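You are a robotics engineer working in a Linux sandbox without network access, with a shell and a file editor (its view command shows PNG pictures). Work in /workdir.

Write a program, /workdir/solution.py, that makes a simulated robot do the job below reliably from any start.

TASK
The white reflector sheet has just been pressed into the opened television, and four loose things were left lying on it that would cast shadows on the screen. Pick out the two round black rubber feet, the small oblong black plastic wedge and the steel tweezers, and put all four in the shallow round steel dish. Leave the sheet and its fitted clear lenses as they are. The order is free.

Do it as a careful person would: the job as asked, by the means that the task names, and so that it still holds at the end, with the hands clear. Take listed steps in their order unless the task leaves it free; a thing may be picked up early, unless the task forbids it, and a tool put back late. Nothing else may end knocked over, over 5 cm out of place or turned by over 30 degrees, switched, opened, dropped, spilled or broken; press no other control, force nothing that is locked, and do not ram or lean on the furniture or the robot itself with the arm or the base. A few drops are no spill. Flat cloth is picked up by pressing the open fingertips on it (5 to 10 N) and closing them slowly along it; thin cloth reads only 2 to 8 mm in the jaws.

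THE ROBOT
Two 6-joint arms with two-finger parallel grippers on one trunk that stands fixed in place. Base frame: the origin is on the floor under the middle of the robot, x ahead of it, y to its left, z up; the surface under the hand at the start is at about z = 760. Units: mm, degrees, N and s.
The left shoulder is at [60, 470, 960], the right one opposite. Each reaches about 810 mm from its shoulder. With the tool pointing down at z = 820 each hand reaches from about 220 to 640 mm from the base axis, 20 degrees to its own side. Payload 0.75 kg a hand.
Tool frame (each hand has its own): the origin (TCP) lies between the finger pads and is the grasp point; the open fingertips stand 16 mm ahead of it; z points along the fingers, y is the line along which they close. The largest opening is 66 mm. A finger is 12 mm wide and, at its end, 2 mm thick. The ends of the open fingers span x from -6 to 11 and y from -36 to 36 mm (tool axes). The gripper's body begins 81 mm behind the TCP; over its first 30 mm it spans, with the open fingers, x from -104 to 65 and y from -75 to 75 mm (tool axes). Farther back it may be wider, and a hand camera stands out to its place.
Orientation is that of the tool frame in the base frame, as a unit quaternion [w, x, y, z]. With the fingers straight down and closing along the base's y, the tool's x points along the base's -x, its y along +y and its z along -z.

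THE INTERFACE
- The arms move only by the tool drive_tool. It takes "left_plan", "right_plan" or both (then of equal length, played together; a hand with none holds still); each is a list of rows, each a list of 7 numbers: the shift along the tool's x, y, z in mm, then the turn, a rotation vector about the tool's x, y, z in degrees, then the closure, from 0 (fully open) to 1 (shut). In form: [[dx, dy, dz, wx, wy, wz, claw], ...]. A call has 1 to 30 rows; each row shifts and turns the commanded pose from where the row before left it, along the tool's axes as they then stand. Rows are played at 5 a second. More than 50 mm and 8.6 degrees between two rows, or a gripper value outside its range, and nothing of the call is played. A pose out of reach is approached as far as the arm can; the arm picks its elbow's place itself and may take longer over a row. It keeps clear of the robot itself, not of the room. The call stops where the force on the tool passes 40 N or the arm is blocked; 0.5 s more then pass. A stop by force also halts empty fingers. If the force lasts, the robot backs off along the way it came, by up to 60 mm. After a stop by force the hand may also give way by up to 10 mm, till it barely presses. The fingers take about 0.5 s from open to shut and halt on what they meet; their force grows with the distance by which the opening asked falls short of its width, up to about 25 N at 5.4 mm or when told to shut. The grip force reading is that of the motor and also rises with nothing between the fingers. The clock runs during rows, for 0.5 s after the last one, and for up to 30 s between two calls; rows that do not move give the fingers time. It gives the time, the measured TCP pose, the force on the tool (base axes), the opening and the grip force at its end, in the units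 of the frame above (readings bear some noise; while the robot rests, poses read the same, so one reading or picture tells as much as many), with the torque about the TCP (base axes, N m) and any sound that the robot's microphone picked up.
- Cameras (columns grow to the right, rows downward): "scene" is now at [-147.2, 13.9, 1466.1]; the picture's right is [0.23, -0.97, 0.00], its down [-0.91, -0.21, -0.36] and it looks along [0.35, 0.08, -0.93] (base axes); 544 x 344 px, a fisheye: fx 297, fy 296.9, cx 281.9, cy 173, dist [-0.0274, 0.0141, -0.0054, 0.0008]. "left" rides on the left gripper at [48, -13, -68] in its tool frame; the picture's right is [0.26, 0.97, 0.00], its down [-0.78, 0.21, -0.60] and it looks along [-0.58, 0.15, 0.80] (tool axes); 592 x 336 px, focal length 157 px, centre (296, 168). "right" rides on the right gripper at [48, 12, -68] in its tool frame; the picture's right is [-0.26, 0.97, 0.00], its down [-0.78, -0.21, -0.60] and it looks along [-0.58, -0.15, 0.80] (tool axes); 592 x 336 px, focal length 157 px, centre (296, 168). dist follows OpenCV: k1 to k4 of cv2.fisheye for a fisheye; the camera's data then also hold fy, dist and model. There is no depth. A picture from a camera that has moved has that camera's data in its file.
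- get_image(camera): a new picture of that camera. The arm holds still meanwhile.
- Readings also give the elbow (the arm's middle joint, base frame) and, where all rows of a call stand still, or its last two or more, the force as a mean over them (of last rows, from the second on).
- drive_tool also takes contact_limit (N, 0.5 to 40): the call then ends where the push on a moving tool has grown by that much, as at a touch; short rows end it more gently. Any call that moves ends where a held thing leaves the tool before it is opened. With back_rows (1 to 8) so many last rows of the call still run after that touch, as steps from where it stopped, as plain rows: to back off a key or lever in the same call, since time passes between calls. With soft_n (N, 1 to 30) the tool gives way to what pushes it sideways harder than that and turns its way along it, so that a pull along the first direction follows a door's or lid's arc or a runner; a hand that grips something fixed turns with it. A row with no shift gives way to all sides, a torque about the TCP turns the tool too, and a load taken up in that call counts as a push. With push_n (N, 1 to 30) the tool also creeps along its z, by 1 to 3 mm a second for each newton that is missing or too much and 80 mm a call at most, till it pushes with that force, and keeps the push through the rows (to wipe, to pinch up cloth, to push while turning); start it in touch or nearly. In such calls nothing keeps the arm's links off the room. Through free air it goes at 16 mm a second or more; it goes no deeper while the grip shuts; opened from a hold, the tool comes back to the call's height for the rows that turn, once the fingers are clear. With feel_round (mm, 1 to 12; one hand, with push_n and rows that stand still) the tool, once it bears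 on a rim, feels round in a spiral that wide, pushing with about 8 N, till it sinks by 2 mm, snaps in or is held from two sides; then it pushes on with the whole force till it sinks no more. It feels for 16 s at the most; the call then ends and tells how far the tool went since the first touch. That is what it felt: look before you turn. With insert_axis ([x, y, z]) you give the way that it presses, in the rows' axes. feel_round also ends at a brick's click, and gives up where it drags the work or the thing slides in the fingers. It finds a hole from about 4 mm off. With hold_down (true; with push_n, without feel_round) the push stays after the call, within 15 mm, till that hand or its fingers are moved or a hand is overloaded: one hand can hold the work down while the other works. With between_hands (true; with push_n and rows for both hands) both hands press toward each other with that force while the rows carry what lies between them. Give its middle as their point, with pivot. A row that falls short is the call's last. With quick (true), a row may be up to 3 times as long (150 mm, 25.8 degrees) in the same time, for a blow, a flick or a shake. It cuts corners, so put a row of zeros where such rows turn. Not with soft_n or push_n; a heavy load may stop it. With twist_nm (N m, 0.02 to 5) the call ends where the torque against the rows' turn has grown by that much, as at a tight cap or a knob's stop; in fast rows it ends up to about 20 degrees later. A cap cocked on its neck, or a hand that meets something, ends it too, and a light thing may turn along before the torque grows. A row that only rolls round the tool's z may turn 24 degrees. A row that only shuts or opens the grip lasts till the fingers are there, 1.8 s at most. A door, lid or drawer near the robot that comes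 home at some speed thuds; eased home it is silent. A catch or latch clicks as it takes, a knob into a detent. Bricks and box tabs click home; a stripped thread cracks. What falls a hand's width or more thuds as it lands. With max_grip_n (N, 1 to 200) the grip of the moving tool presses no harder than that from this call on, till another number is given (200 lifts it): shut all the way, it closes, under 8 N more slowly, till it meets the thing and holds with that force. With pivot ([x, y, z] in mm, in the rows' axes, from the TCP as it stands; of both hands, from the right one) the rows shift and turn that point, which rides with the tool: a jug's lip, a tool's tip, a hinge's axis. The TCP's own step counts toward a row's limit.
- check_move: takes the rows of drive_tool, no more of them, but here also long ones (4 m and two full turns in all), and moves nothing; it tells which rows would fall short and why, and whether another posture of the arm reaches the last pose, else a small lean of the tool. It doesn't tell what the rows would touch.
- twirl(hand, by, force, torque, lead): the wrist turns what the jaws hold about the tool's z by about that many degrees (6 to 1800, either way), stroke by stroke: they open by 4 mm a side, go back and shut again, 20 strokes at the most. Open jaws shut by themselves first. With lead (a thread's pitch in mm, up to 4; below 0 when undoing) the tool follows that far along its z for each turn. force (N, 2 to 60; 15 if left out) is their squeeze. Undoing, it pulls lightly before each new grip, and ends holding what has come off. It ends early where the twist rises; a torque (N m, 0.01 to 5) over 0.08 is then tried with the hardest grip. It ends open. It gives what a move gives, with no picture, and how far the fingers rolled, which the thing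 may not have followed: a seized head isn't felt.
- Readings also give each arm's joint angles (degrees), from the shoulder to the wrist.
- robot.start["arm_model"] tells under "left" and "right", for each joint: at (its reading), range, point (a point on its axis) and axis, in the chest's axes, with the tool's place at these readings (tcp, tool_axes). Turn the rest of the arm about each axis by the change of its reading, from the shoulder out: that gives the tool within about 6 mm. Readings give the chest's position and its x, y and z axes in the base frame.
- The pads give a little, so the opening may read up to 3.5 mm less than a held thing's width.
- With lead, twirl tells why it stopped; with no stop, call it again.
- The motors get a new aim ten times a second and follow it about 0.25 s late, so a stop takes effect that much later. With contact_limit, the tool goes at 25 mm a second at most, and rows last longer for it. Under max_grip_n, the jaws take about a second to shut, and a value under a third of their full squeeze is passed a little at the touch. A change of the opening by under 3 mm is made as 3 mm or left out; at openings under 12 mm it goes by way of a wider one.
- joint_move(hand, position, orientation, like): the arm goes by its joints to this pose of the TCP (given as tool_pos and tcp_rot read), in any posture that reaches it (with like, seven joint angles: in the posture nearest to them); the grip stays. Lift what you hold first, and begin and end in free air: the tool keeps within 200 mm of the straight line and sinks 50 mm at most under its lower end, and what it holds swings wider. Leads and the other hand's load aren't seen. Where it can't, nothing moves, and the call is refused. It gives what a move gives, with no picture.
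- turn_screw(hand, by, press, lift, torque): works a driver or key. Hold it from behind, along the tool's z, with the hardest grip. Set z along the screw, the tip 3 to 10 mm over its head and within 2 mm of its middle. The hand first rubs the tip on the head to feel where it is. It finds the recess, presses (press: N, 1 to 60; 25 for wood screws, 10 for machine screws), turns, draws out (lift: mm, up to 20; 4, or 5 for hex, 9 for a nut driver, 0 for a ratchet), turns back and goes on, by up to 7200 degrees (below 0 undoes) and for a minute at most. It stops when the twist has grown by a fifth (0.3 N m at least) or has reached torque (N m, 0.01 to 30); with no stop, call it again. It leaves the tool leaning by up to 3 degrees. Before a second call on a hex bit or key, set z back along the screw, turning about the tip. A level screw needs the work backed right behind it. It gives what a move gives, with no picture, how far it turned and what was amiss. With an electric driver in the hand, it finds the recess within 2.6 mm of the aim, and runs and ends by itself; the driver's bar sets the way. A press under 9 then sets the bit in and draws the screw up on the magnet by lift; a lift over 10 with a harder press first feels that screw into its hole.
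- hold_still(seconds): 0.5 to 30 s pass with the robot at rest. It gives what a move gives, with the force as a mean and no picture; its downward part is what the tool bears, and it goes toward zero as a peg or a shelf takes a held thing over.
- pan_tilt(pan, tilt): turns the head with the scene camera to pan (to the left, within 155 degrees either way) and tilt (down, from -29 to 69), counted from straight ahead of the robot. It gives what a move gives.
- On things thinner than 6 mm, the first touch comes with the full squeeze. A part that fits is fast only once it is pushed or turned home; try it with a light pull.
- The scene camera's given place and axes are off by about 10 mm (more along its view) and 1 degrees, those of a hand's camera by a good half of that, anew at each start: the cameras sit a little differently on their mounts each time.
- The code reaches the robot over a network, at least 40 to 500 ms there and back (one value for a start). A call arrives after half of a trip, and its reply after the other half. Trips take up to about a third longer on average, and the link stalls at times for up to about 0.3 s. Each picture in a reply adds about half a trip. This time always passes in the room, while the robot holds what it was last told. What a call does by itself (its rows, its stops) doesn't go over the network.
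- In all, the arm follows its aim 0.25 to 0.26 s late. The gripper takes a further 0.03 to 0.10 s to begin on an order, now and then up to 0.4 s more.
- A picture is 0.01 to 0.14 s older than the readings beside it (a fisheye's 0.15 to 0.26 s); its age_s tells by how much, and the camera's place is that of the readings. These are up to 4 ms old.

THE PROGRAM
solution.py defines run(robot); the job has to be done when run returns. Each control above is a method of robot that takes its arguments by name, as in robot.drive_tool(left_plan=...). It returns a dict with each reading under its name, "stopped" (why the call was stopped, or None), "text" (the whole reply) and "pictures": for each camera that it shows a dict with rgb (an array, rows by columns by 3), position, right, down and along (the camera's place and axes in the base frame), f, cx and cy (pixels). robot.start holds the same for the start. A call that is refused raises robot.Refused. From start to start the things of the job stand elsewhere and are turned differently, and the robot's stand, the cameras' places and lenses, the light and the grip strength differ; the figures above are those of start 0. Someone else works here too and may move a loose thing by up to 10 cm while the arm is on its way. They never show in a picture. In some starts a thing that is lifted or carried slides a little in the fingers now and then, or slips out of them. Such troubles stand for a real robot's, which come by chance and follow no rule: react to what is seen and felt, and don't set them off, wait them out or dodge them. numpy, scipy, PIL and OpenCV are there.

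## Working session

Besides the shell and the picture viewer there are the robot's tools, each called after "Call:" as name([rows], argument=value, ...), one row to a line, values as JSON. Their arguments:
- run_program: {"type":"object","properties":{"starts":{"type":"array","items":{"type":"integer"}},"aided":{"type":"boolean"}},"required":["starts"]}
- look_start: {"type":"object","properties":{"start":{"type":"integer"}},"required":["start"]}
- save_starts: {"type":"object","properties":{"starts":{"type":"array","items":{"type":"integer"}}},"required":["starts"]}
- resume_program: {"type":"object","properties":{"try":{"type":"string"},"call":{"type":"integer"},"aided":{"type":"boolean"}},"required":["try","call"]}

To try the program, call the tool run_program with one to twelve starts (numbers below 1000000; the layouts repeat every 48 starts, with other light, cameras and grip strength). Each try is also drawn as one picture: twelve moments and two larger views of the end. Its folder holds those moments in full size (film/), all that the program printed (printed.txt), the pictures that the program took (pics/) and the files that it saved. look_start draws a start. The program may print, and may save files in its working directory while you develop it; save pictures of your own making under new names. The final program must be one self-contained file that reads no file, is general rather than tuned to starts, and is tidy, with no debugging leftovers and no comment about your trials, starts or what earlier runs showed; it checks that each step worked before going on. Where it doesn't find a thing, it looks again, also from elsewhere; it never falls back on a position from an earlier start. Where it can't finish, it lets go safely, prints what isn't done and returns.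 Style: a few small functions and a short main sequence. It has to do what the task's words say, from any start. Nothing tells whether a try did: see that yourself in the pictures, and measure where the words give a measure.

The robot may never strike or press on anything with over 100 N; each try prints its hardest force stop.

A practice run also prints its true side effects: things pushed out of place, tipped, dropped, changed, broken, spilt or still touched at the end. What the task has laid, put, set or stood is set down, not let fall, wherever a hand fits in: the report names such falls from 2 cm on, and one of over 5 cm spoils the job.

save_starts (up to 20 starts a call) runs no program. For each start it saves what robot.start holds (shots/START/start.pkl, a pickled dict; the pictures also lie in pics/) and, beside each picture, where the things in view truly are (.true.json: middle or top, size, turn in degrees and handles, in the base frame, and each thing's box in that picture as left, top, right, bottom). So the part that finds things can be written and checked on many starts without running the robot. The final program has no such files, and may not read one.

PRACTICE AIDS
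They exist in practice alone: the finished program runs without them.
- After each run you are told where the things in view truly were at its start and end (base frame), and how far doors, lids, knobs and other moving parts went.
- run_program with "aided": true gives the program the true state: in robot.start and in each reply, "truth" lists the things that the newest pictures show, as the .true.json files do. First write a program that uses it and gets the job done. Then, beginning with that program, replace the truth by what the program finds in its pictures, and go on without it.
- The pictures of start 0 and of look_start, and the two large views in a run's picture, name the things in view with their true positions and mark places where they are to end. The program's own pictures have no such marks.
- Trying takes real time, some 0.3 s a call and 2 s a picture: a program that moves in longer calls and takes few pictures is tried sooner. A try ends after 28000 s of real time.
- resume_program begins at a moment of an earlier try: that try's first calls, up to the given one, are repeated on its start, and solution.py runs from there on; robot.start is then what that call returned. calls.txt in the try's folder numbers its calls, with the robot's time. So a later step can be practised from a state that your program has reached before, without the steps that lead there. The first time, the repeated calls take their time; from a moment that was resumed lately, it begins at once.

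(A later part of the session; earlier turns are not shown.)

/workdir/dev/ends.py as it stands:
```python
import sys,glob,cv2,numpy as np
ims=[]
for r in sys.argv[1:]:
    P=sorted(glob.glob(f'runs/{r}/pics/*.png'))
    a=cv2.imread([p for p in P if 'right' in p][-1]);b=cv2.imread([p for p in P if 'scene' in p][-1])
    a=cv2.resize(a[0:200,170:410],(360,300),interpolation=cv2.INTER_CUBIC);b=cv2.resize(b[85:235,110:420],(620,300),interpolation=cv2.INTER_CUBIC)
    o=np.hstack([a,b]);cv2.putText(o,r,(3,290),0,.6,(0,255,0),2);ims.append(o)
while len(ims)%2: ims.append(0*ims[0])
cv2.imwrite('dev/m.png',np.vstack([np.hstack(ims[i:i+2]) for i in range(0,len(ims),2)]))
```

Call:
run_program(starts=[1551,1701,1802,1903,2104,2205,2306,2407,2508,2609,2710,2811], aided=false)

```text
start 1551: the program ran to its end; ended at 372 s after 221 calls; force stops 0; side effects: none; picture: runs/045_start1551/film.png
truly, at the start (base frame, mm): black plastic wedge middle [441.0, -50.0, 777.0], turned -83.0 degrees; steel screw dish middle [501.0, -313.0, 774.0], turned 6.0 degrees; rubber foot middle [450.0, 0.0, 776.0], turned -90.0 degrees; rubber foot middle [450.0, 40.0, 775.0], turned -89.0 degrees; steel tweezers middle [439.0, 92.0, 773.0], turned -4.0 degrees; sprung leg of the steel tweezers middle [438.0, 92.0, 776.0], turned to 3.4 degrees (shut 0.0, open 4.0); white reflector sheet middle [451.0, 199.0, 782.0], its own corners [[251.0, 548.0, 809.0], [251.0, -148.0, 809.0], [652.0, -148.0, 808.0], [652.0, 548.0, 808.0]], 100% lying open; opened television middle [450.0, 198.0, 788.0], turned -90.0 degrees; red probe of the LED tester middle [600.0, -273.0, 766.0], turned -98.0 degrees; heart pattern blanket middle [635.0, 93.0, 761.0], its own corners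 [[260.0, 583.0, 761.0], [260.0, -365.0, 761.0], [1010.0, -365.0, 761.0], [1010.0, 432.0, 761.0]], 100% lying open; black probe of the LED tester middle [630.0, -273.0, 766.0], turned -98.0 degrees
truly, at the end (base frame, mm): black plastic wedge middle [507.0, -338.0, 770.0], turned -176.0 degrees; steel screw dish middle [505.0, -317.0, 774.0], turned 6.0 degrees; rubber foot middle [517.0, -302.0, 770.0], turned -120.0 degrees; rubber foot middle [489.0, -305.0, 770.0], turned -116.0 degrees; steel tweezers middle [527.0, -312.0, 781.0], turned 19.0 degrees; sprung leg of the steel tweezers middle [526.0, -312.0, 784.0], turned to 3.4 degrees (shut 0.0, open 4.0); white reflector sheet middle [452.0, 200.0, 782.0], its own corners [[252.0, 549.0, 808.0], [252.0, -147.0, 808.0], [652.0, -147.0, 809.0], [653.0, 549.0, 809.0]], 100% lying open; opened television middle [450.0, 198.0, 788.0], turned -90.0 degrees; black lead of the multimeter middle [399.0, 588.0, 746.0]; red probe of the multimeter middle [423.0, 604.0, 764.0], turned 0.0 degrees; red lead of the multimeter middle [439.0, 589.0, 758.0]; red probe of the LED tester middle [600.0, -273.0, 766.0], turned -98.0 degrees; black probe of the LED tester middle [630.0, -273.0, 766.0], turned -98.0 degrees
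truly, parts that move: sprung leg of the steel tweezers turns from 0 (shut) to 4 (open) degrees: 3.4 at the start, 3.3 to 3.5 on the way, 3.4 at the end; top drawer of the chest slides from 0 (shut) to 380 (open) mm: 0 at the start, 0 to 0 on the way, 0 at the end
All four things lie in the dish.

start 1701: the program ran to its end; ended at 392 s after 289 calls; force stops 0; side effects: none; picture: runs/045_start1701/film.png
truly, at the start (base frame, mm): black plastic wedge middle [391.0, 0.0, 777.0], turned -82.0 degrees; steel screw dish middle [335.0, -210.0, 774.0], turned -117.0 degrees; rubber foot middle [400.0, 50.0, 776.0], turned -89.0 degrees; rubber foot middle [400.0, 90.0, 775.0], turned -89.0 degrees; steel tweezers middle [389.0, 142.0, 773.0], turned -4.0 degrees; sprung leg of the steel tweezers middle [388.0, 142.0, 776.0], turned to 3.4 degrees (shut 0.0, open 4.0); white reflector sheet middle [401.0, 249.0, 782.0], its own corners [[201.0, 598.0, 809.0], [201.0, -98.0, 809.0], [602.0, -98.0, 808.0], [602.0, 598.0, 808.0]], 100% lying open; opened television middle [400.0, 248.0, 788.0], turned -90.0 degrees; heart pattern blanket middle [585.0, 143.0, 761.0], its own corners [[210.0, 633.0, 761.0], [210.0, -315.0, 761.0], [960.0, -315.0, 761.0], [960.0, 482.0, 761.0]], 100% lying open; black stand foot of the television middle [664.0, 379.0, 768.0], turned -164.0 degrees; red probe of the LED tester middle [550.0, -222.0, 766.0], turned -98.0 degrees
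truly, at the end (base frame, mm): black plastic wedge middle [344.0, -230.0, 770.0], turned -152.0 degrees; steel screw dish middle [331.0, -210.0, 774.0], turned -116.0 degrees; rubber foot middle [315.0, -203.0, 770.0], turned -97.0 degrees; steel tweezers middle [359.0, -203.0, 782.0], turned 22.0 degrees; sprung leg of the steel tweezers middle [358.0, -203.0, 785.0], turned to 3.4 degrees (shut 0.0, open 4.0); white reflector sheet middle [401.0, 251.0, 782.0], its own corners [[201.0, 600.0, 808.0], [202.0, -96.0, 809.0], [602.0, -96.0, 808.0], [601.0, 600.0, 808.0]], 100% lying open; opened television middle [400.0, 249.0, 788.0], turned -90.0 degrees; red probe of the LED tester middle [549.0, -221.0, 766.0], turned -98.0 degrees; black probe of the LED tester middle [579.0, -222.0, 766.0], turned -99.0 degrees; black stand foot of the television middle [664.0, 379.0, 768.0], turned -164.0 degrees; heart pattern blanket middle [585.0, 144.0, 761.0], its own corners [[210.0, 633.0, 761.0], [224.0, -307.0, 761.0], [958.0, -316.0, 761.0], [960.0, 482.0, 761.0]], 100% lying open
truly, parts that move: sprung leg of the steel tweezers turns from 0 (shut) to 4 (open) degrees: 3.4 at the start, 3.1 to 3.4 on the way, 3.4 at the end
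Trying again: the right hand does not hold the tweezers
All four things lie in the dish.

start 1802: the program ran to its end; ended at 585 s after 326 calls; force stops 0; side effects: none; picture: runs/045_start1802/film.png
truly, at the start (base frame, mm): black plastic wedge middle [441.0, 50.0, 777.0], turned -82.0 degrees; steel screw dish middle [485.0, -160.0, 774.0], turned -103.0 degrees; rubber foot middle [450.0, 100.0, 776.0], turned -90.0 degrees; rubber foot middle [450.0, 140.0, 775.0], turned -87.0 degrees; steel tweezers middle [439.0, 192.0, 773.0], turned -4.0 degrees; white reflector sheet middle [451.0, 299.0, 782.0], its own corners [[251.0, 648.0, 809.0], [251.0, -48.0, 809.0], [652.0, -48.0, 808.0], [652.0, 648.0, 808.0]], 100% lying open; opened television middle [450.0, 298.0, 788.0], turned -90.0 degrees; sprung leg of the steel tweezers middle [438.0, 192.0, 776.0], turned to 3.4 degrees (shut 0.0, open 4.0); heart pattern blanket middle [635.0, 193.0, 761.0], its own corners [[260.0, 683.0, 761.0], [260.0, -265.0, 761.0], [1010.0, -265.0, 761.0], [1010.0, 532.0, 761.0]], 100% lying open; red probe of the LED tester middle [600.0, -172.0, 766.0], turned -98.0 degrees; black probe of the LED tester middle [630.0, -172.0, 766.0], turned -98.0 degrees; black stand foot of the television middle [714.0, 429.0, 768.0], turned -164.0 degrees
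truly, at the end (base frame, mm): black plastic wedge middle [495.0, -179.0, 770.0], turned 20.0 degrees; steel screw dish middle [487.0, -154.0, 774.0], turned -103.0 degrees; steel tweezers middle [507.0, -145.0, 781.0], turned 17.0 degrees; white reflector sheet middle [453.0, 299.0, 782.0], its own corners [[251.0, 647.0, 808.0], [254.0, -49.0, 808.0], [655.0, -47.0, 810.0], [652.0, 649.0, 809.0]], 100% lying open; opened television middle [451.0, 298.0, 788.0], turned -90.0 degrees; sprung leg of the steel tweezers middle [506.0, -145.0, 784.0], turned to 3.4 degrees (shut 0.0, open 4.0); red probe of the LED tester middle [599.0, -172.0, 766.0], turned -98.0 degrees; black probe of the LED tester middle [629.0, -172.0, 766.0], turned -98.0 degrees; black lead of the multimeter middle [399.0, 688.0, 746.0]; red lead of the multimeter middle [439.0, 690.0, 758.0]
truly, parts that move: sprung leg of the steel tweezers turns from 0 (shut) to 4 (open) degrees: 3.4 at the start, 2.2 to 3.4 on the way, 3.4 at the end; top drawer of the chest slides from 0 (shut) to 380 (open) mm: 0 at the start, 0 to 0 on the way, 0 at the end
All four things lie in the dish.

start 1903: the program ran to its end; ended at 366 s after 260 calls; force stops 0; side effects: none; picture: runs/045_start1903/film.png
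truly, at the start (base frame, mm): black plastic wedge middle [391.0, 0.0, 777.0], turned -85.0 degrees; steel screw dish middle [407.0, -231.0, 774.0], turned -69.0 degrees; rubber foot middle [400.0, 49.0, 776.0], turned -89.0 degrees; rubber foot middle [400.0, 90.0, 775.0], turned -87.0 degrees; steel tweezers middle [389.0, 142.0, 773.0], turned -4.0 degrees; white reflector sheet middle [401.0, 249.0, 782.0], its own corners [[201.0, 598.0, 809.0], [201.0, -98.0, 809.0], [602.0, -98.0, 808.0], [602.0, 598.0, 808.0]], 100% lying open; opened television middle [400.0, 248.0, 788.0], turned -90.0 degrees; sprung leg of the steel tweezers middle [388.0, 142.0, 776.0], turned to 3.4 degrees (shut 0.0, open 4.0); heart pattern blanket middle [585.0, 143.0, 761.0], its own corners [[210.0, 633.0, 761.0], [210.0, -315.0, 761.0], [960.0, -315.0, 761.0], [960.0, 482.0, 761.0]], 100% lying open; red probe of the LED tester middle [550.0, -222.0, 766.0], turned -98.0 degrees; black probe of the LED tester middle [580.0, -222.0, 766.0], turned -98.0 degrees; black stand foot of the television middle [664.0, 379.0, 768.0], turned -164.0 degrees
truly, at the end (base frame, mm): black plastic wedge middle [415.0, -252.0, 770.0], turned -159.0 degrees; steel screw dish middle [409.0, -228.0, 774.0], turned -68.0 degrees; rubber foot middle [420.0, -219.0, 770.0], turned -129.0 degrees; rubber foot middle [392.0, -219.0, 770.0], turned -92.0 degrees; steel tweezers middle [430.0, -222.0, 781.0], turned 22.0 degrees; sprung leg of the steel tweezers middle [429.0, -222.0, 784.0], turned to 3.4 degrees (shut 0.0, open 4.0); white reflector sheet middle [402.0, 249.0, 783.0], its own corners [[202.0, 597.0, 808.0], [202.0, -98.0, 809.0], [603.0, -98.0, 810.0], [602.0, 598.0, 808.0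]], 100% lying open; opened television middle [400.0, 249.0, 788.0], turned -90.0 degrees; red probe of the LED tester middle [550.0, -222.0, 766.0], turned -98.0 degrees; black probe of the LED tester middle [580.0, -222.0, 766.0], turned -98.0 degrees; black stand foot of the television middle [664.0, 379.0, 768.0], turned -164.0 degrees; heart pattern blanket middle [585.0, 143.0, 761.0], its own corners [[210.0, 633.0, 761.0], [210.0, -315.0, 761.0], [960.0, -315.0, 761.0], [960.0, 482.0, 761.0]], 100% lying open
truly, parts that move: sprung leg of the steel tweezers turns from 0 (shut) to 4 (open) degrees: 3.4 at the start, 3.3 to 3.4 on the way, 3.4 at the end
All four things lie in the dish.

start 2104: the program ran to its end; ended at 377 s after 255 calls; force stops 0; side effects: none; picture: runs/045_start2104/film.png
truly, at the start (base frame, mm): black plastic wedge middle [441.0, 0.0, 777.0], turned -82.0 degrees; steel screw dish middle [458.0, -280.0, 774.0], turned -39.0 degrees; rubber foot middle [450.0, 50.0, 776.0], turned -90.0 degrees; rubber foot middle [450.0, 90.0, 775.0], turned -87.0 degrees; steel tweezers middle [439.0, 142.0, 773.0], turned -4.0 degrees; red probe of the LED tester middle [600.0, -222.0, 766.0], turned -98.0 degrees; black probe of the LED tester middle [630.0, -222.0, 766.0], turned -98.0 degrees; sprung leg of the steel tweezers middle [438.0, 142.0, 776.0], turned to 3.4 degrees (shut 0.0, open 4.0); white reflector sheet middle [451.0, 249.0, 782.0], its own corners [[251.0, 598.0, 809.0], [251.0, -98.0, 809.0], [652.0, -98.0, 808.0], [652.0, 598.0, 808.0]], 100% lying open; opened television middle [450.0, 248.0, 788.0], turned -90.0 degrees
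truly, at the end (base frame, mm): black plastic wedge middle [468.0, -298.0, 770.0], turned -153.0 degrees; steel screw dish middle [467.0, -279.0, 774.0], turned -38.0 degrees; rubber foot middle [483.0, -262.0, 770.0], turned -114.0 degrees; rubber foot middle [447.0, -267.0, 770.0], turned -89.0 degrees; steel tweezers middle [488.0, -272.0, 781.0], turned 26.0 degrees; sprung leg of the steel tweezers middle [487.0, -272.0, 784.0], turned to 3.4 degrees (shut 0.0, open 4.0); white reflector sheet middle [452.0, 250.0, 782.0], its own corners [[250.0, 598.0, 808.0], [253.0, -98.0, 808.0], [654.0, -96.0, 809.0], [651.0, 600.0, 809.0]], 100% lying open; opened television middle [450.0, 249.0, 788.0], turned -90.0 degrees; black lead of the multimeter middle [399.0, 638.0, 746.0]; red probe of the LED tester middle [600.0, -222.0, 766.0], turned -98.0 degrees; red lead of the multimeter middle [439.0, 639.0, 758.0]; black probe of the LED tester middle [630.0, -222.0, 766.0], turned -98.0 degrees
truly, parts that move: sprung leg of the steel tweezers turns from 0 (shut) to 4 (open) degrees: 3.4 at the start, 3.3 to 3.6 on the way, 3.4 at the end; top drawer of the chest slides from 0 (shut) to 380 (open) mm: 0 at the start, 0 to 0 on the way, 0 at the end; second drawer of the chest slides from 0 (shut) to 380 (open) mm: 0 at the start, 0 to 0 on the way, 0 at the end
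All four things lie in the dish.

start 2205: the program ran to its end; ended at 449 s after 271 calls; force stops 0; side effects: none; picture: runs/045_start2205/film.png
truly, at the start (base frame, mm): black plastic wedge middle [391.0, 0.0, 777.0], turned -83.0 degrees; steel screw dish middle [356.0, -248.0, 774.0], turned 34.0 degrees; rubber foot middle [400.0, 49.0, 776.0], turned -90.0 degrees; rubber foot middle [400.0, 90.0, 775.0], turned -89.0 degrees; steel tweezers middle [389.0, 142.0, 773.0], turned -4.0 degrees; sprung leg of the steel tweezers middle [388.0, 142.0, 776.0], turned to 3.4 degrees (shut 0.0, open 4.0); white reflector sheet middle [401.0, 249.0, 782.0], its own corners [[201.0, 598.0, 809.0], [201.0, -98.0, 809.0], [602.0, -98.0, 808.0], [602.0, 598.0, 808.0]], 100% lying open; opened television middle [400.0, 248.0, 788.0], turned -90.0 degrees; red probe of the LED tester middle [550.0, -223.0, 766.0], turned -98.0 degrees; black probe of the LED tester middle [580.0, -223.0, 766.0], turned -98.0 degrees; heart pattern blanket middle [585.0, 143.0, 761.0], its own corners [[210.0, 633.0, 761.0], [210.0, -315.0, 761.0], [960.0, -315.0, 761.0], [960.0, 482.0, 761.0]], 100% lying open
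truly, at the end (base frame, mm): black plastic wedge middle [360.0, -264.0, 770.0], turned -156.0 degrees; steel screw dish middle [351.0, -235.0, 774.0], turned 35.0 degrees; rubber foot middle [370.0, -228.0, 770.0], turned -119.0 degrees; rubber foot middle [338.0, -225.0, 770.0], turned -95.0 degrees; steel tweezers middle [371.0, -226.0, 781.0], turned 23.0 degrees; sprung leg of the steel tweezers middle [370.0, -227.0, 784.0], turned to 3.4 degrees (shut 0.0, open 4.0); white reflector sheet middle [403.0, 249.0, 782.0], its own corners [[201.0, 597.0, 808.0], [204.0, -99.0, 808.0], [604.0, -98.0, 810.0], [602.0, 598.0, 809.0]], 100% lying open; opened television middle [401.0, 249.0, 788.0], turned -90.0 degrees; red probe of the LED tester middle [550.0, -223.0, 766.0], turned -98.0 degrees; black probe of the LED tester middle [580.0, -223.0, 766.0], turned -98.0 degrees; black stand foot of the television middle [664.0, 379.0, 768.0], turned -164.0 degrees; heart pattern blanket middle [585.0, 143.0, 761.0], its own corners [[210.0, 633.0, 761.0], [211.0, -315.0, 761.0], [960.0, -315.0, 761.0], [960.0, 482.0, 761.0]], 100% lying open
truly, parts that move: sprung leg of the steel tweezers turns from 0 (shut) to 4 (open) degrees: 3.4 at the start, 2.7 to 3.6 on the way, 3.4 at the end
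Trying again: the left arm stopped: stopped in row 7 (left hand): the held thing left the tool; the commanded pose is now the measured one
All four things lie in the dish.

start 2306: the program ran to its end; ended at 304 s after 221 calls; force stops 0; side effects: none; picture: runs/045_start2306/film.png
truly, at the start (base frame, mm): black plastic wedge middle [442.0, -50.0, 777.0], turned -82.0 degrees; steel screw dish middle [366.0, -301.0, 774.0], turned -99.0 degrees; rubber foot middle [450.0, 0.0, 776.0], turned -90.0 degrees; rubber foot middle [450.0, 40.0, 775.0], turned -88.0 degrees; steel tweezers middle [439.0, 92.0, 773.0], turned -4.0 degrees; sprung leg of the steel tweezers middle [438.0, 92.0, 776.0], turned to 3.4 degrees (shut 0.0, open 4.0); white reflector sheet middle [451.0, 199.0, 782.0], its own corners [[251.0, 548.0, 809.0], [251.0, -148.0, 809.0], [652.0, -148.0, 808.0], [652.0, 548.0, 808.0]], 100% lying open; opened television middle [450.0, 198.0, 788.0], turned -90.0 degrees; red probe of the LED tester middle [600.0, -273.0, 766.0], turned -98.0 degrees; heart pattern blanket middle [635.0, 93.0, 761.0], its own corners [[260.0, 583.0, 761.0], [260.0, -365.0, 761.0], [1010.0, -365.0, 761.0], [1010.0, 432.0, 761.0]], 100% lying open; black probe of the LED tester middle [630.0, -273.0, 766.0], turned -98.0 degrees
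truly, at the end (base frame, mm): black plastic wedge middle [376.0, -328.0, 770.0], turned -147.0 degrees; steel screw dish middle [373.0, -311.0, 774.0], turned -93.0 degrees; rubber foot middle [380.0, -297.0, 770.0], turned -106.0 degrees; rubber foot middle [352.0, -302.0, 770.0], turned -107.0 degrees; steel tweezers middle [400.0, -295.0, 782.0], turned 32.0 degrees; sprung leg of the steel tweezers middle [399.0, -296.0, 786.0], turned to 3.4 degrees (shut 0.0, open 4.0); white reflector sheet middle [452.0, 200.0, 782.0], its own corners [[252.0, 549.0, 808.0], [252.0, -147.0, 808.0], [653.0, -146.0, 809.0], [652.0, 549.0, 809.0]], 100% lying open; opened television middle [450.0, 199.0, 788.0], turned -90.0 degrees; black lead of the multimeter middle [399.0, 588.0, 746.0]; red lead of the multimeter middle [439.0, 589.0, 758.0]; red probe of the LED tester middle [600.0, -273.0, 766.0], turned -98.0 degrees; black probe of the LED tester middle [630.0, -273.0, 766.0], turned -98.0 degrees
truly, parts that move: sprung leg of the steel tweezers turns from 0 (shut) to 4 (open) degrees: 3.4 at the start, 3.4 to 3.6 on the way, 3.4 at the end; top drawer of the chest slides from 0 (shut) to 380 (open) mm: 0 at the start, 0 to 0 on the way, 0 at the end
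All four things lie in the dish.

start 2407: the program ran to its end; ended at 428 s after 295 calls; force stops 0; side effects: none; picture: runs/045_start2407/film.png
truly, at the start (base frame, mm): black plastic wedge middle [391.0, 50.0, 777.0], turned -83.0 degrees; steel screw dish middle [352.0, -250.0, 774.0], turned -1.0 degrees; rubber foot middle [400.0, 100.0, 776.0], turned -90.0 degrees; rubber foot middle [400.0, 140.0, 775.0], turned -89.0 degrees; steel tweezers middle [389.0, 192.0, 773.0], turned -4.0 degrees; sprung leg of the steel tweezers middle [388.0, 192.0, 776.0], turned to 3.4 degrees (shut 0.0, open 4.0); white reflector sheet middle [401.0, 299.0, 782.0], its own corners [[201.0, 648.0, 809.0], [201.0, -48.0, 809.0], [602.0, -48.0, 808.0], [602.0, 648.0, 808.0]], 100% lying open; opened television middle [400.0, 299.0, 788.0], turned -90.0 degrees; red probe of the LED tester middle [550.0, -172.0, 766.0], turned -98.0 degrees; black probe of the LED tester middle [580.0, -172.0, 766.0], turned -98.0 degrees; heart pattern blanket middle [585.0, 193.0, 761.0], its own corners [[210.0, 683.0, 761.0], [210.0, -265.0, 761.0], [960.0, -265.0, 761.0], [960.0, 532.0, 761.0]], 100% lying open
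truly, at the end (base frame, mm): black plastic wedge middle [353.0, -272.0, 770.0], turned -156.0 degrees; steel screw dish middle [347.0, -245.0, 774.0], turned -1.0 degrees; rubber foot middle [357.0, -237.0, 770.0], turned -103.0 degrees; rubber foot middle [332.0, -235.0, 770.0], turned -103.0 degrees; steel tweezers middle [378.0, -236.0, 783.0], turned 25.0 degrees; sprung leg of the steel tweezers middle [377.0, -236.0, 786.0], turned to 3.4 degrees (shut 0.0, open 4.0); white reflector sheet middle [403.0, 299.0, 782.0], its own corners [[201.0, 647.0, 808.0], [203.0, -48.0, 808.0], [604.0, -47.0, 810.0], [602.0, 649.0, 809.0]], 100% lying open; opened television middle [400.0, 299.0, 788.0], turned -90.0 degrees; red probe of the LED tester middle [550.0, -172.0, 766.0], turned -98.0 degrees; black probe of the LED tester middle [580.0, -172.0, 766.0], turned -98.0 degrees; black lead of the multimeter middle [349.0, 688.0, 746.0]; heart pattern blanket middle [585.0, 193.0, 761.0], its own corners [[210.0, 683.0, 761.0], [210.0, -265.0, 761.0], [960.0, -265.0, 761.0], [960.0, 532.0, 761.0]], 100% lying open; black stand foot of the television middle [664.0, 429.0, 768.0], turned -164.0 degrees; white diffuser plate middle [585.0, -595.0, 761.0], turned 0.0 degrees
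truly, parts that move: sprung leg of the steel tweezers turns from 0 (shut) to 4 (open) degrees: 3.4 at the start, 2.5 to 3.5 on the way, 3.4 at the end
All four things lie in the dish.

start 2508: the program ran to its end; ended at 357 s after 247 calls; force stops 0; side effects: none; picture: runs/045_start2508/film.png
truly, at the start (base frame, mm): black plastic wedge middle [441.0, -50.0, 777.0], turned -84.0 degrees; steel screw dish middle [410.0, -241.0, 774.0], turned -87.0 degrees; rubber foot middle [450.0, 0.0, 776.0], turned -95.0 degrees; rubber foot middle [450.0, 40.0, 775.0], turned -89.0 degrees; steel tweezers middle [439.0, 92.0, 773.0], turned -4.0 degrees; sprung leg of the steel tweezers middle [438.0, 92.0, 776.0], turned to 3.4 degrees (shut 0.0, open 4.0); white reflector sheet middle [451.0, 199.0, 782.0], its own corners [[251.0, 548.0, 809.0], [251.0, -148.0, 809.0], [652.0, -148.0, 808.0], [652.0, 548.0, 808.0]], 100% lying open; opened television middle [450.0, 198.0, 788.0], turned -90.0 degrees; heart pattern blanket middle [635.0, 93.0, 761.0], its own corners [[260.0, 583.0, 761.0], [260.0, -365.0, 761.0], [1010.0, -365.0, 761.0], [1010.0, 432.0, 761.0]], 100% lying open; red probe of the LED tester middle [600.0, -273.0, 766.0], turned -98.0 degrees; black probe of the LED tester middle [630.0, -273.0, 766.0], turned -98.0 degrees
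truly, at the end (base frame, mm): black plastic wedge middle [416.0, -258.0, 770.0], turned -159.0 degrees; steel screw dish middle [414.0, -230.0, 774.0], turned -87.0 degrees; rubber foot middle [430.0, -219.0, 770.0], turned -122.0 degrees; rubber foot middle [400.0, -217.0, 770.0], turned -114.0 degrees; steel tweezers middle [436.0, -225.0, 781.0], turned 27.0 degrees; sprung leg of the steel tweezers middle [435.0, -225.0, 784.0], turned to 3.4 degrees (shut 0.0, open 4.0); white reflector sheet middle [453.0, 199.0, 782.0], its own corners [[251.0, 547.0, 808.0], [253.0, -149.0, 808.0], [654.0, -148.0, 809.0], [652.0, 548.0, 809.0]], 100% lying open; opened television middle [451.0, 199.0, 788.0], turned -90.0 degrees; black lead of the multimeter middle [399.0, 588.0, 746.0]; red lead of the multimeter middle [439.0, 589.0, 758.0]; red probe of the LED tester middle [599.0, -273.0, 766.0], turned -98.0 degrees; black probe of the LED tester middle [629.0, -273.0, 766.0], turned -98.0 degrees
truly, parts that move: sprung leg of the steel tweezers turns from 0 (shut) to 4 (open) degrees: 3.4 at the start, 3.3 to 3.4 on the way, 3.4 at the end; top drawer of the chest slides from 0 (shut) to 380 (open) mm: 0 at the start, 0 to 0 on the way, 0 at the end
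Trying again: the right hand does not hold the tweezers
All four things lie in the dish.

start 2609: the program ran to its end; ended at 369 s after 270 calls; force stops 0; side effects: none; picture: runs/045_start2609/film.png
truly, at the start (base frame, mm): black plastic wedge middle [491.0, -50.0, 777.0], turned -83.0 degrees; steel screw dish middle [537.0, -356.0, 774.0], turned -55.0 degrees; rubber foot middle [500.0, -1.0, 776.0], turned -90.0 degrees; rubber foot middle [500.0, 40.0, 775.0], turned -88.0 degrees; steel tweezers middle [489.0, 92.0, 773.0], turned -4.0 degrees; sprung leg of the steel tweezers middle [488.0, 92.0, 776.0], turned to 3.4 degrees (shut 0.0, open 4.0); white reflector sheet middle [501.0, 199.0, 782.0], its own corners [[301.0, 548.0, 809.0], [301.0, -148.0, 809.0], [702.0, -148.0, 808.0], [702.0, 548.0, 808.0]], 100% lying open; opened television middle [500.0, 198.0, 788.0], turned -90.0 degrees; heart pattern blanket middle [685.0, 93.0, 761.0], its own corners [[310.0, 583.0, 761.0], [310.0, -365.0, 761.0], [1060.0, -365.0, 761.0], [1060.0, 432.0, 761.0]], 100% lying open
truly, at the end (base frame, mm): black plastic wedge middle [529.0, -375.0, 770.0], turned 165.0 degrees; steel screw dish middle [542.0, -347.0, 774.0], turned -55.0 degrees; rubber foot middle [524.0, -332.0, 770.0], turned -106.0 degrees; steel tweezers middle [563.0, -340.0, 781.0], turned 11.0 degrees; sprung leg of the steel tweezers middle [562.0, -340.0, 784.0], turned to 3.4 degrees (shut 0.0, open 4.0); white reflector sheet middle [503.0, 199.0, 782.0], its own corners [[301.0, 547.0, 808.0], [303.0, -149.0, 808.0], [704.0, -148.0, 810.0], [702.0, 548.0, 809.0]], 100% lying open; opened television middle [501.0, 199.0, 788.0], turned -90.0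 degrees; black lead of the multimeter middle [449.0, 588.0, 746.0]; red lead of the multimeter middle [489.0, 589.0, 758.0]; red probe of the LED tester middle [650.0, -273.0, 766.0], turned -98.0 degrees; black probe of the LED tester middle [680.0, -273.0, 766.0], turned -98.0 degrees
truly, parts that move: sprung leg of the steel tweezers turns from 0 (shut) to 4 (open) degrees: 3.4 at the start, 3 to 3.4 on the way, 3.4 at the end; top drawer of the chest slides from 0 (shut) to 380 (open) mm: 0 at the start, 0 to 0 on the way, 0 at the end
All four things lie in the dish.

start 2710: the program ran to its end; ended at 443 s after 292 calls; force stops 0; side effects: none; picture: runs/045_start2710/film.png
truly, at the start (base frame, mm): black plastic wedge middle [391.0, 50.0, 777.0], turned -82.0 degrees; steel screw dish middle [348.0, -238.0, 774.0], turned 0.0 degrees; rubber foot middle [400.0, 100.0, 776.0], turned -90.0 degrees; rubber foot middle [400.0, 140.0, 775.0], turned -87.0 degrees; steel tweezers middle [389.0, 192.0, 773.0], turned -4.0 degrees; sprung leg of the steel tweezers middle [388.0, 192.0, 776.0], turned to 3.4 degrees (shut 0.0, open 4.0); white reflector sheet middle [401.0, 299.0, 782.0], its own corners [[201.0, 648.0, 809.0], [201.0, -48.0, 809.0], [602.0, -48.0, 808.0], [602.0, 648.0, 808.0]], 100% lying open; opened television middle [400.0, 298.0, 788.0], turned -90.0 degrees; heart pattern blanket middle [585.0, 193.0, 761.0], its own corners [[210.0, 683.0, 761.0], [210.0, -265.0, 761.0], [960.0, -265.0, 761.0], [960.0, 532.0, 761.0]], 100% lying open; red probe of the LED tester middle [550.0, -172.0, 766.0], turned -98.0 degrees; black probe of the LED tester middle [580.0, -172.0, 766.0], turned -98.0 degrees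; black stand foot of the television middle [664.0, 429.0, 768.0], turned -164.0 degrees
truly, at the end (base frame, mm): black plastic wedge middle [352.0, -268.0, 770.0], turned -153.0 degrees; steel screw dish middle [348.0, -247.0, 774.0], turned 2.0 degrees; rubber foot middle [359.0, -230.0, 770.0], turned 40.0 degrees; rubber foot middle [329.0, -237.0, 770.0], turned -95.0 degrees; steel tweezers middle [374.0, -237.0, 782.0], turned 31.0 degrees; sprung leg of the steel tweezers middle [373.0, -238.0, 785.0], turned to 3.4 degrees (shut 0.0, open 4.0); white reflector sheet middle [402.0, 299.0, 782.0], its own corners [[201.0, 648.0, 808.0], [202.0, -48.0, 808.0], [603.0, -47.0, 810.0], [602.0, 648.0, 809.0]], 100% lying open; opened television middle [400.0, 299.0, 788.0], turned -90.0 degrees; red probe of the LED tester middle [550.0, -172.0, 766.0], turned -98.0 degrees; black probe of the LED tester middle [580.0, -172.0, 766.0], turned -98.0 degrees; black lead of the multimeter middle [349.0, 688.0, 746.0]; heart pattern blanket middle [585.0, 193.0, 761.0], its own corners [[210.0, 683.0, 761.0], [210.0, -265.0, 761.0], [960.0, -265.0, 761.0], [960.0, 532.0, 761.0]], 100% lying open; red lead of the multimeter middle [389.0, 689.0, 758.0]; white diffuser plate middle [585.0, -595.0, 761.0], turned 0.0 degrees; black stand foot of the television middle [664.0, 429.0, 768.0], turned -164.0 degrees
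truly, parts that move: sprung leg of the steel tweezers turns from 0 (shut) to 4 (open) degrees: 3.4 at the start, 2.1 to 3.5 on the way, 3.4 at the end
All four things lie in the dish.

start 2811: the program ran to its end; ended at 425 s after 296 calls; force stops 0; side effects: none; picture: runs/045_start2811/film.png
truly, at the start (base frame, mm): black plastic wedge middle [441.0, 0.0, 777.0], turned -82.0 degrees; steel screw dish middle [492.0, -307.0, 774.0], turned -167.0 degrees; rubber foot middle [450.0, 49.0, 776.0], turned -90.0 degrees; rubber foot middle [450.0, 90.0, 775.0], turned -89.0 degrees; steel tweezers middle [439.0, 142.0, 773.0], turned -4.0 degrees; sprung leg of the steel tweezers middle [438.0, 142.0, 776.0], turned to 3.4 degrees (shut 0.0, open 4.0); white reflector sheet middle [451.0, 249.0, 782.0], its own corners [[251.0, 598.0, 809.0], [251.0, -98.0, 809.0], [652.0, -98.0, 808.0], [652.0, 598.0, 808.0]], 100% lying open; opened television middle [450.0, 248.0, 788.0], turned -90.0 degrees; red probe of the LED tester middle [600.0, -223.0, 766.0], turned -98.0 degrees; black probe of the LED tester middle [630.0, -223.0, 766.0], turned -98.0 degrees; heart pattern blanket middle [635.0, 143.0, 761.0], its own corners [[260.0, 633.0, 761.0], [260.0, -315.0, 761.0], [1010.0, -315.0, 761.0], [1010.0, 482.0, 761.0]], 100% lying open
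truly, at the end (base frame, mm): black plastic wedge middle [496.0, -331.0, 770.0], turned -161.0 degrees; steel screw dish middle [491.0, -304.0, 774.0], turned -166.0 degrees; rubber foot middle [506.0, -296.0, 770.0], turned -102.0 degrees; rubber foot middle [475.0, -294.0, 770.0], turned -98.0 degrees; steel tweezers middle [523.0, -297.0, 783.0], turned 21.0 degrees; sprung leg of the steel tweezers middle [522.0, -298.0, 786.0], turned to 3.4 degrees (shut 0.0, open 4.0); white reflector sheet middle [452.0, 250.0, 782.0], its own corners [[252.0, 599.0, 808.0], [252.0, -97.0, 808.0], [653.0, -97.0, 809.0], [653.0, 599.0, 809.0]], 100% lying open; opened television middle [450.0, 248.0, 788.0], turned -90.0 degrees; red probe of the LED tester middle [600.0, -223.0, 766.0], turned -98.0 degrees; black lead of the multimeter middle [399.0, 638.0, 746.0]; red lead of the multimeter middle [439.0, 639.0, 758.0]; black probe of the LED tester middle [630.0, -223.0, 766.0], turned -98.0 degrees
truly, parts that move: sprung leg of the steel tweezers turns from 0 (shut) to 4 (open) degrees: 3.4 at the start, 3.3 to 3.6 on the way, 3.4 at the end; top drawer of the chest slides from 0 (shut) to 380 (open) mm: 0 at the start, 0 to 0 on the way, 0 at the end
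All four things lie in the dish.
```

```bash
cd /workdir && python dev/ends.py 045_start1551 045_start1701 045_start1802 045_start1903 045_start2104 045_start2205 045_start2306 045_start2407 045_start2508 045_start2609 045_start2710 045_start2811 && python -c "
from PIL import Image
im=Image.open('dev/m.png')
im.resize((int(im.width*0.72),int(im.height*0.72))).save('dev/m_small.png')
"; python - <<'E'
import glob,cv2,numpy as np
rows=[]
for s in (1701,2205,2508,2609,2811):
    P=sorted(glob.glob(f'/workdir/runs/045_start{s}/pics/*scene.png'))[2:]
    ims=[cv2.resize(cv2.imread(p)[95:235,215:400],(222,168),interpolation=cv2.INTER_CUBIC) for p in P][-8:]
    for im,p in zip(ims,P[-8:]): cv2.putText(im,f'{s}:'+p.split('/')[-1][:3],(3,162),0,.5,(0,220,0),2)
    ims+= [0*ims[0]]*(8-len(ims)); rows.append(np.hstack(ims))
cv2.imwrite('/workdir/dev/m_retry.png',np.vstack(rows))
E
cmp solution.py runs/045_start1551/solution.py && echo "solution.py is the tested one"; cp solution.py dev/solution_045.py; awk 'length>120' solution.py | wc -l; grep -n "open(\|truth\|imwrite\|pickle" solution.py
```

```text
solution.py is the tested one
0
```

View /workdir/dev/m_small.png

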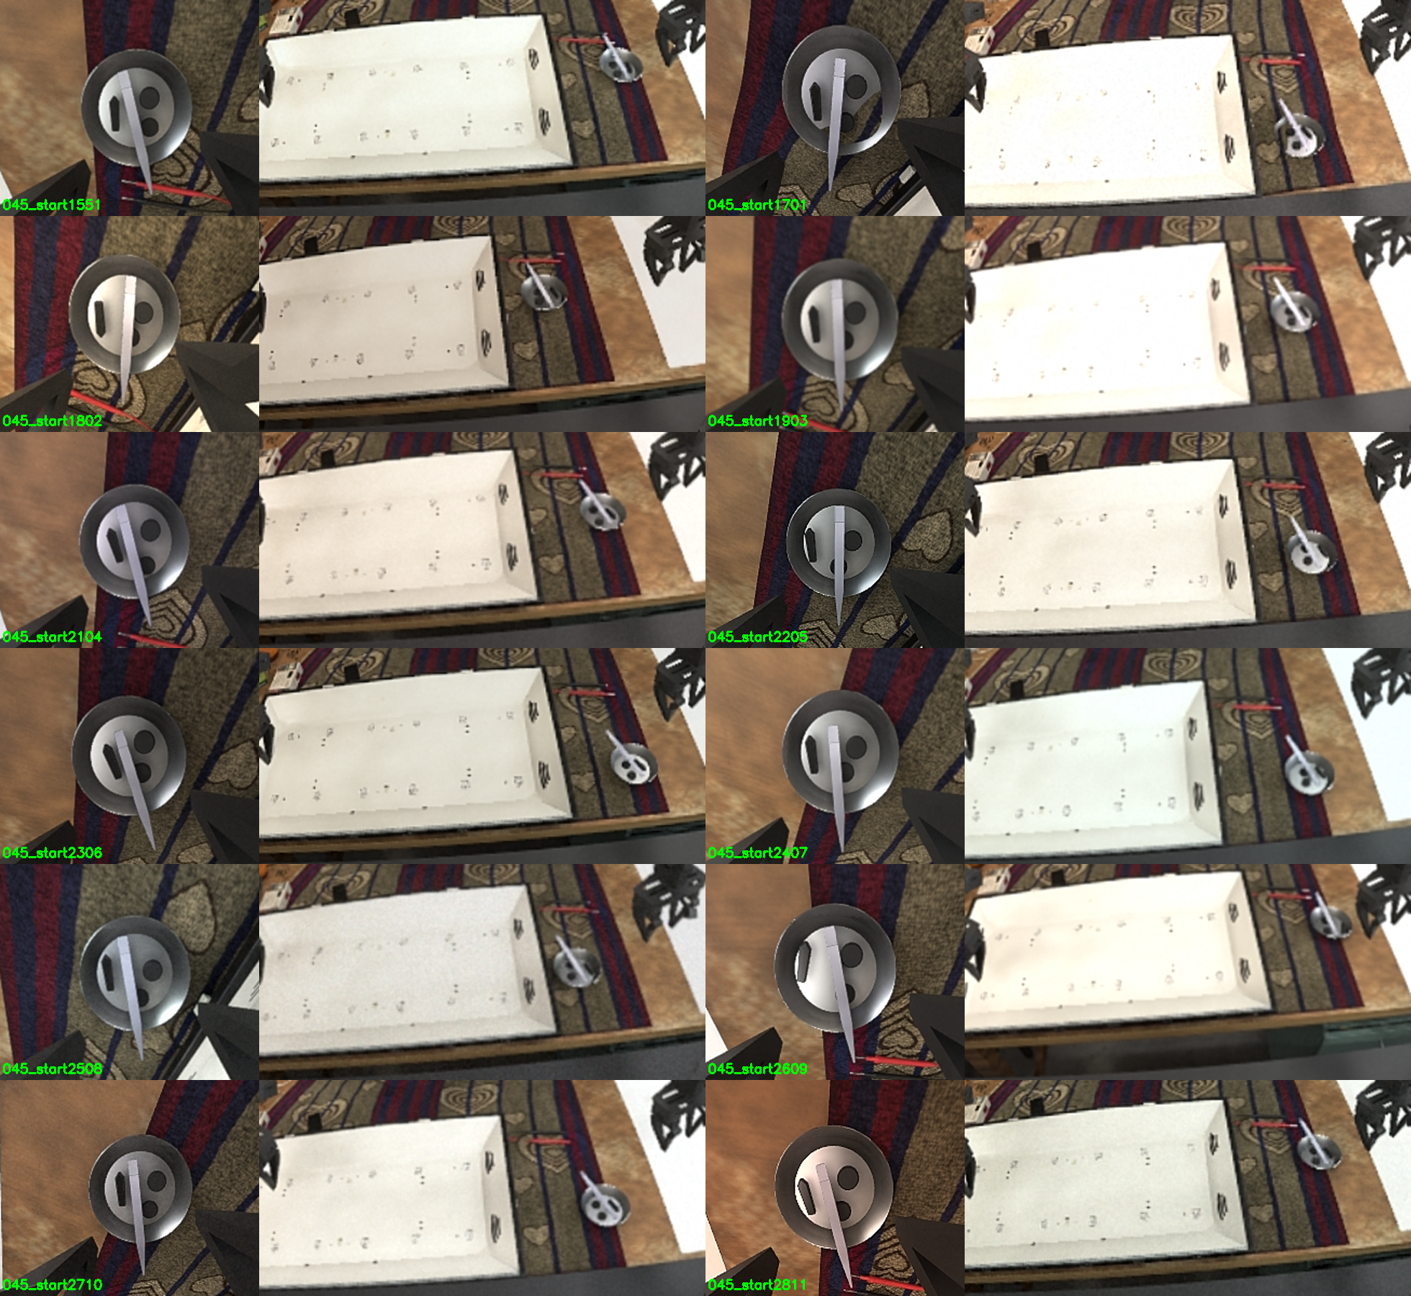

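View /workdir/dev/m_retry.png

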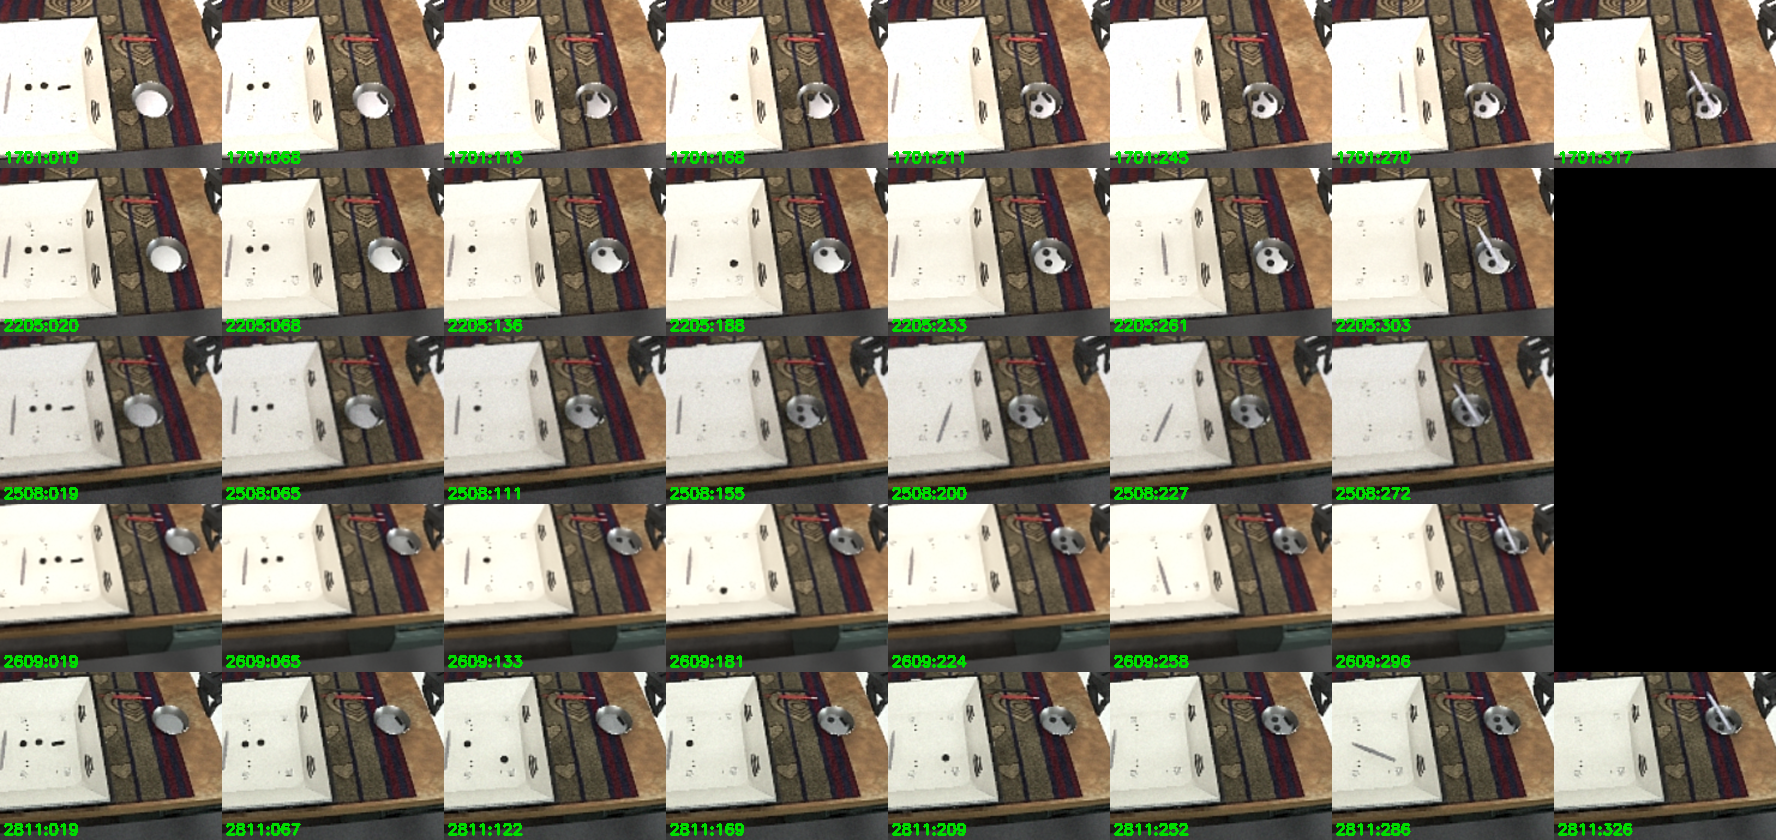

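```bash
cd /workdir && python - <<'E'
import glob,cv2,numpy as np
ims=[]
for s in (1701,1802,2609):
    p=sorted(glob.glob(f'runs/045_start{s}/pics/*right.png'))[-1]
    a=cv2.resize(cv2.imread(p)[5:175,215:375],None,fx=3.4,fy=3.4,interpolation=cv2.INTER_CUBIC)
    a=np.uint8(255*(a/255.)**0.7); cv2.putText(a,str(s),(5,25),0,.8,(0,220,0),2); ims.append(a)
cv2.imwrite('dev/m.png',np.hstack(ims))
E
```

```text
(no output)
```

View /workdir/dev/m.png

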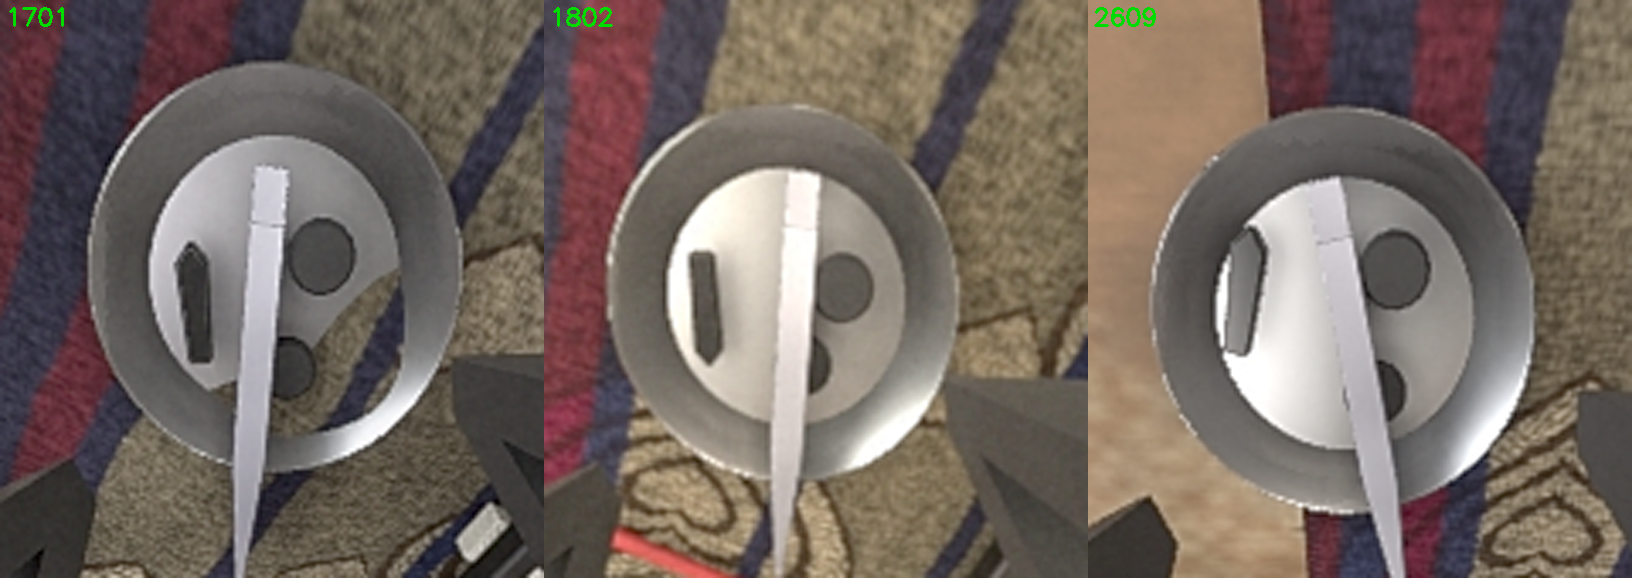

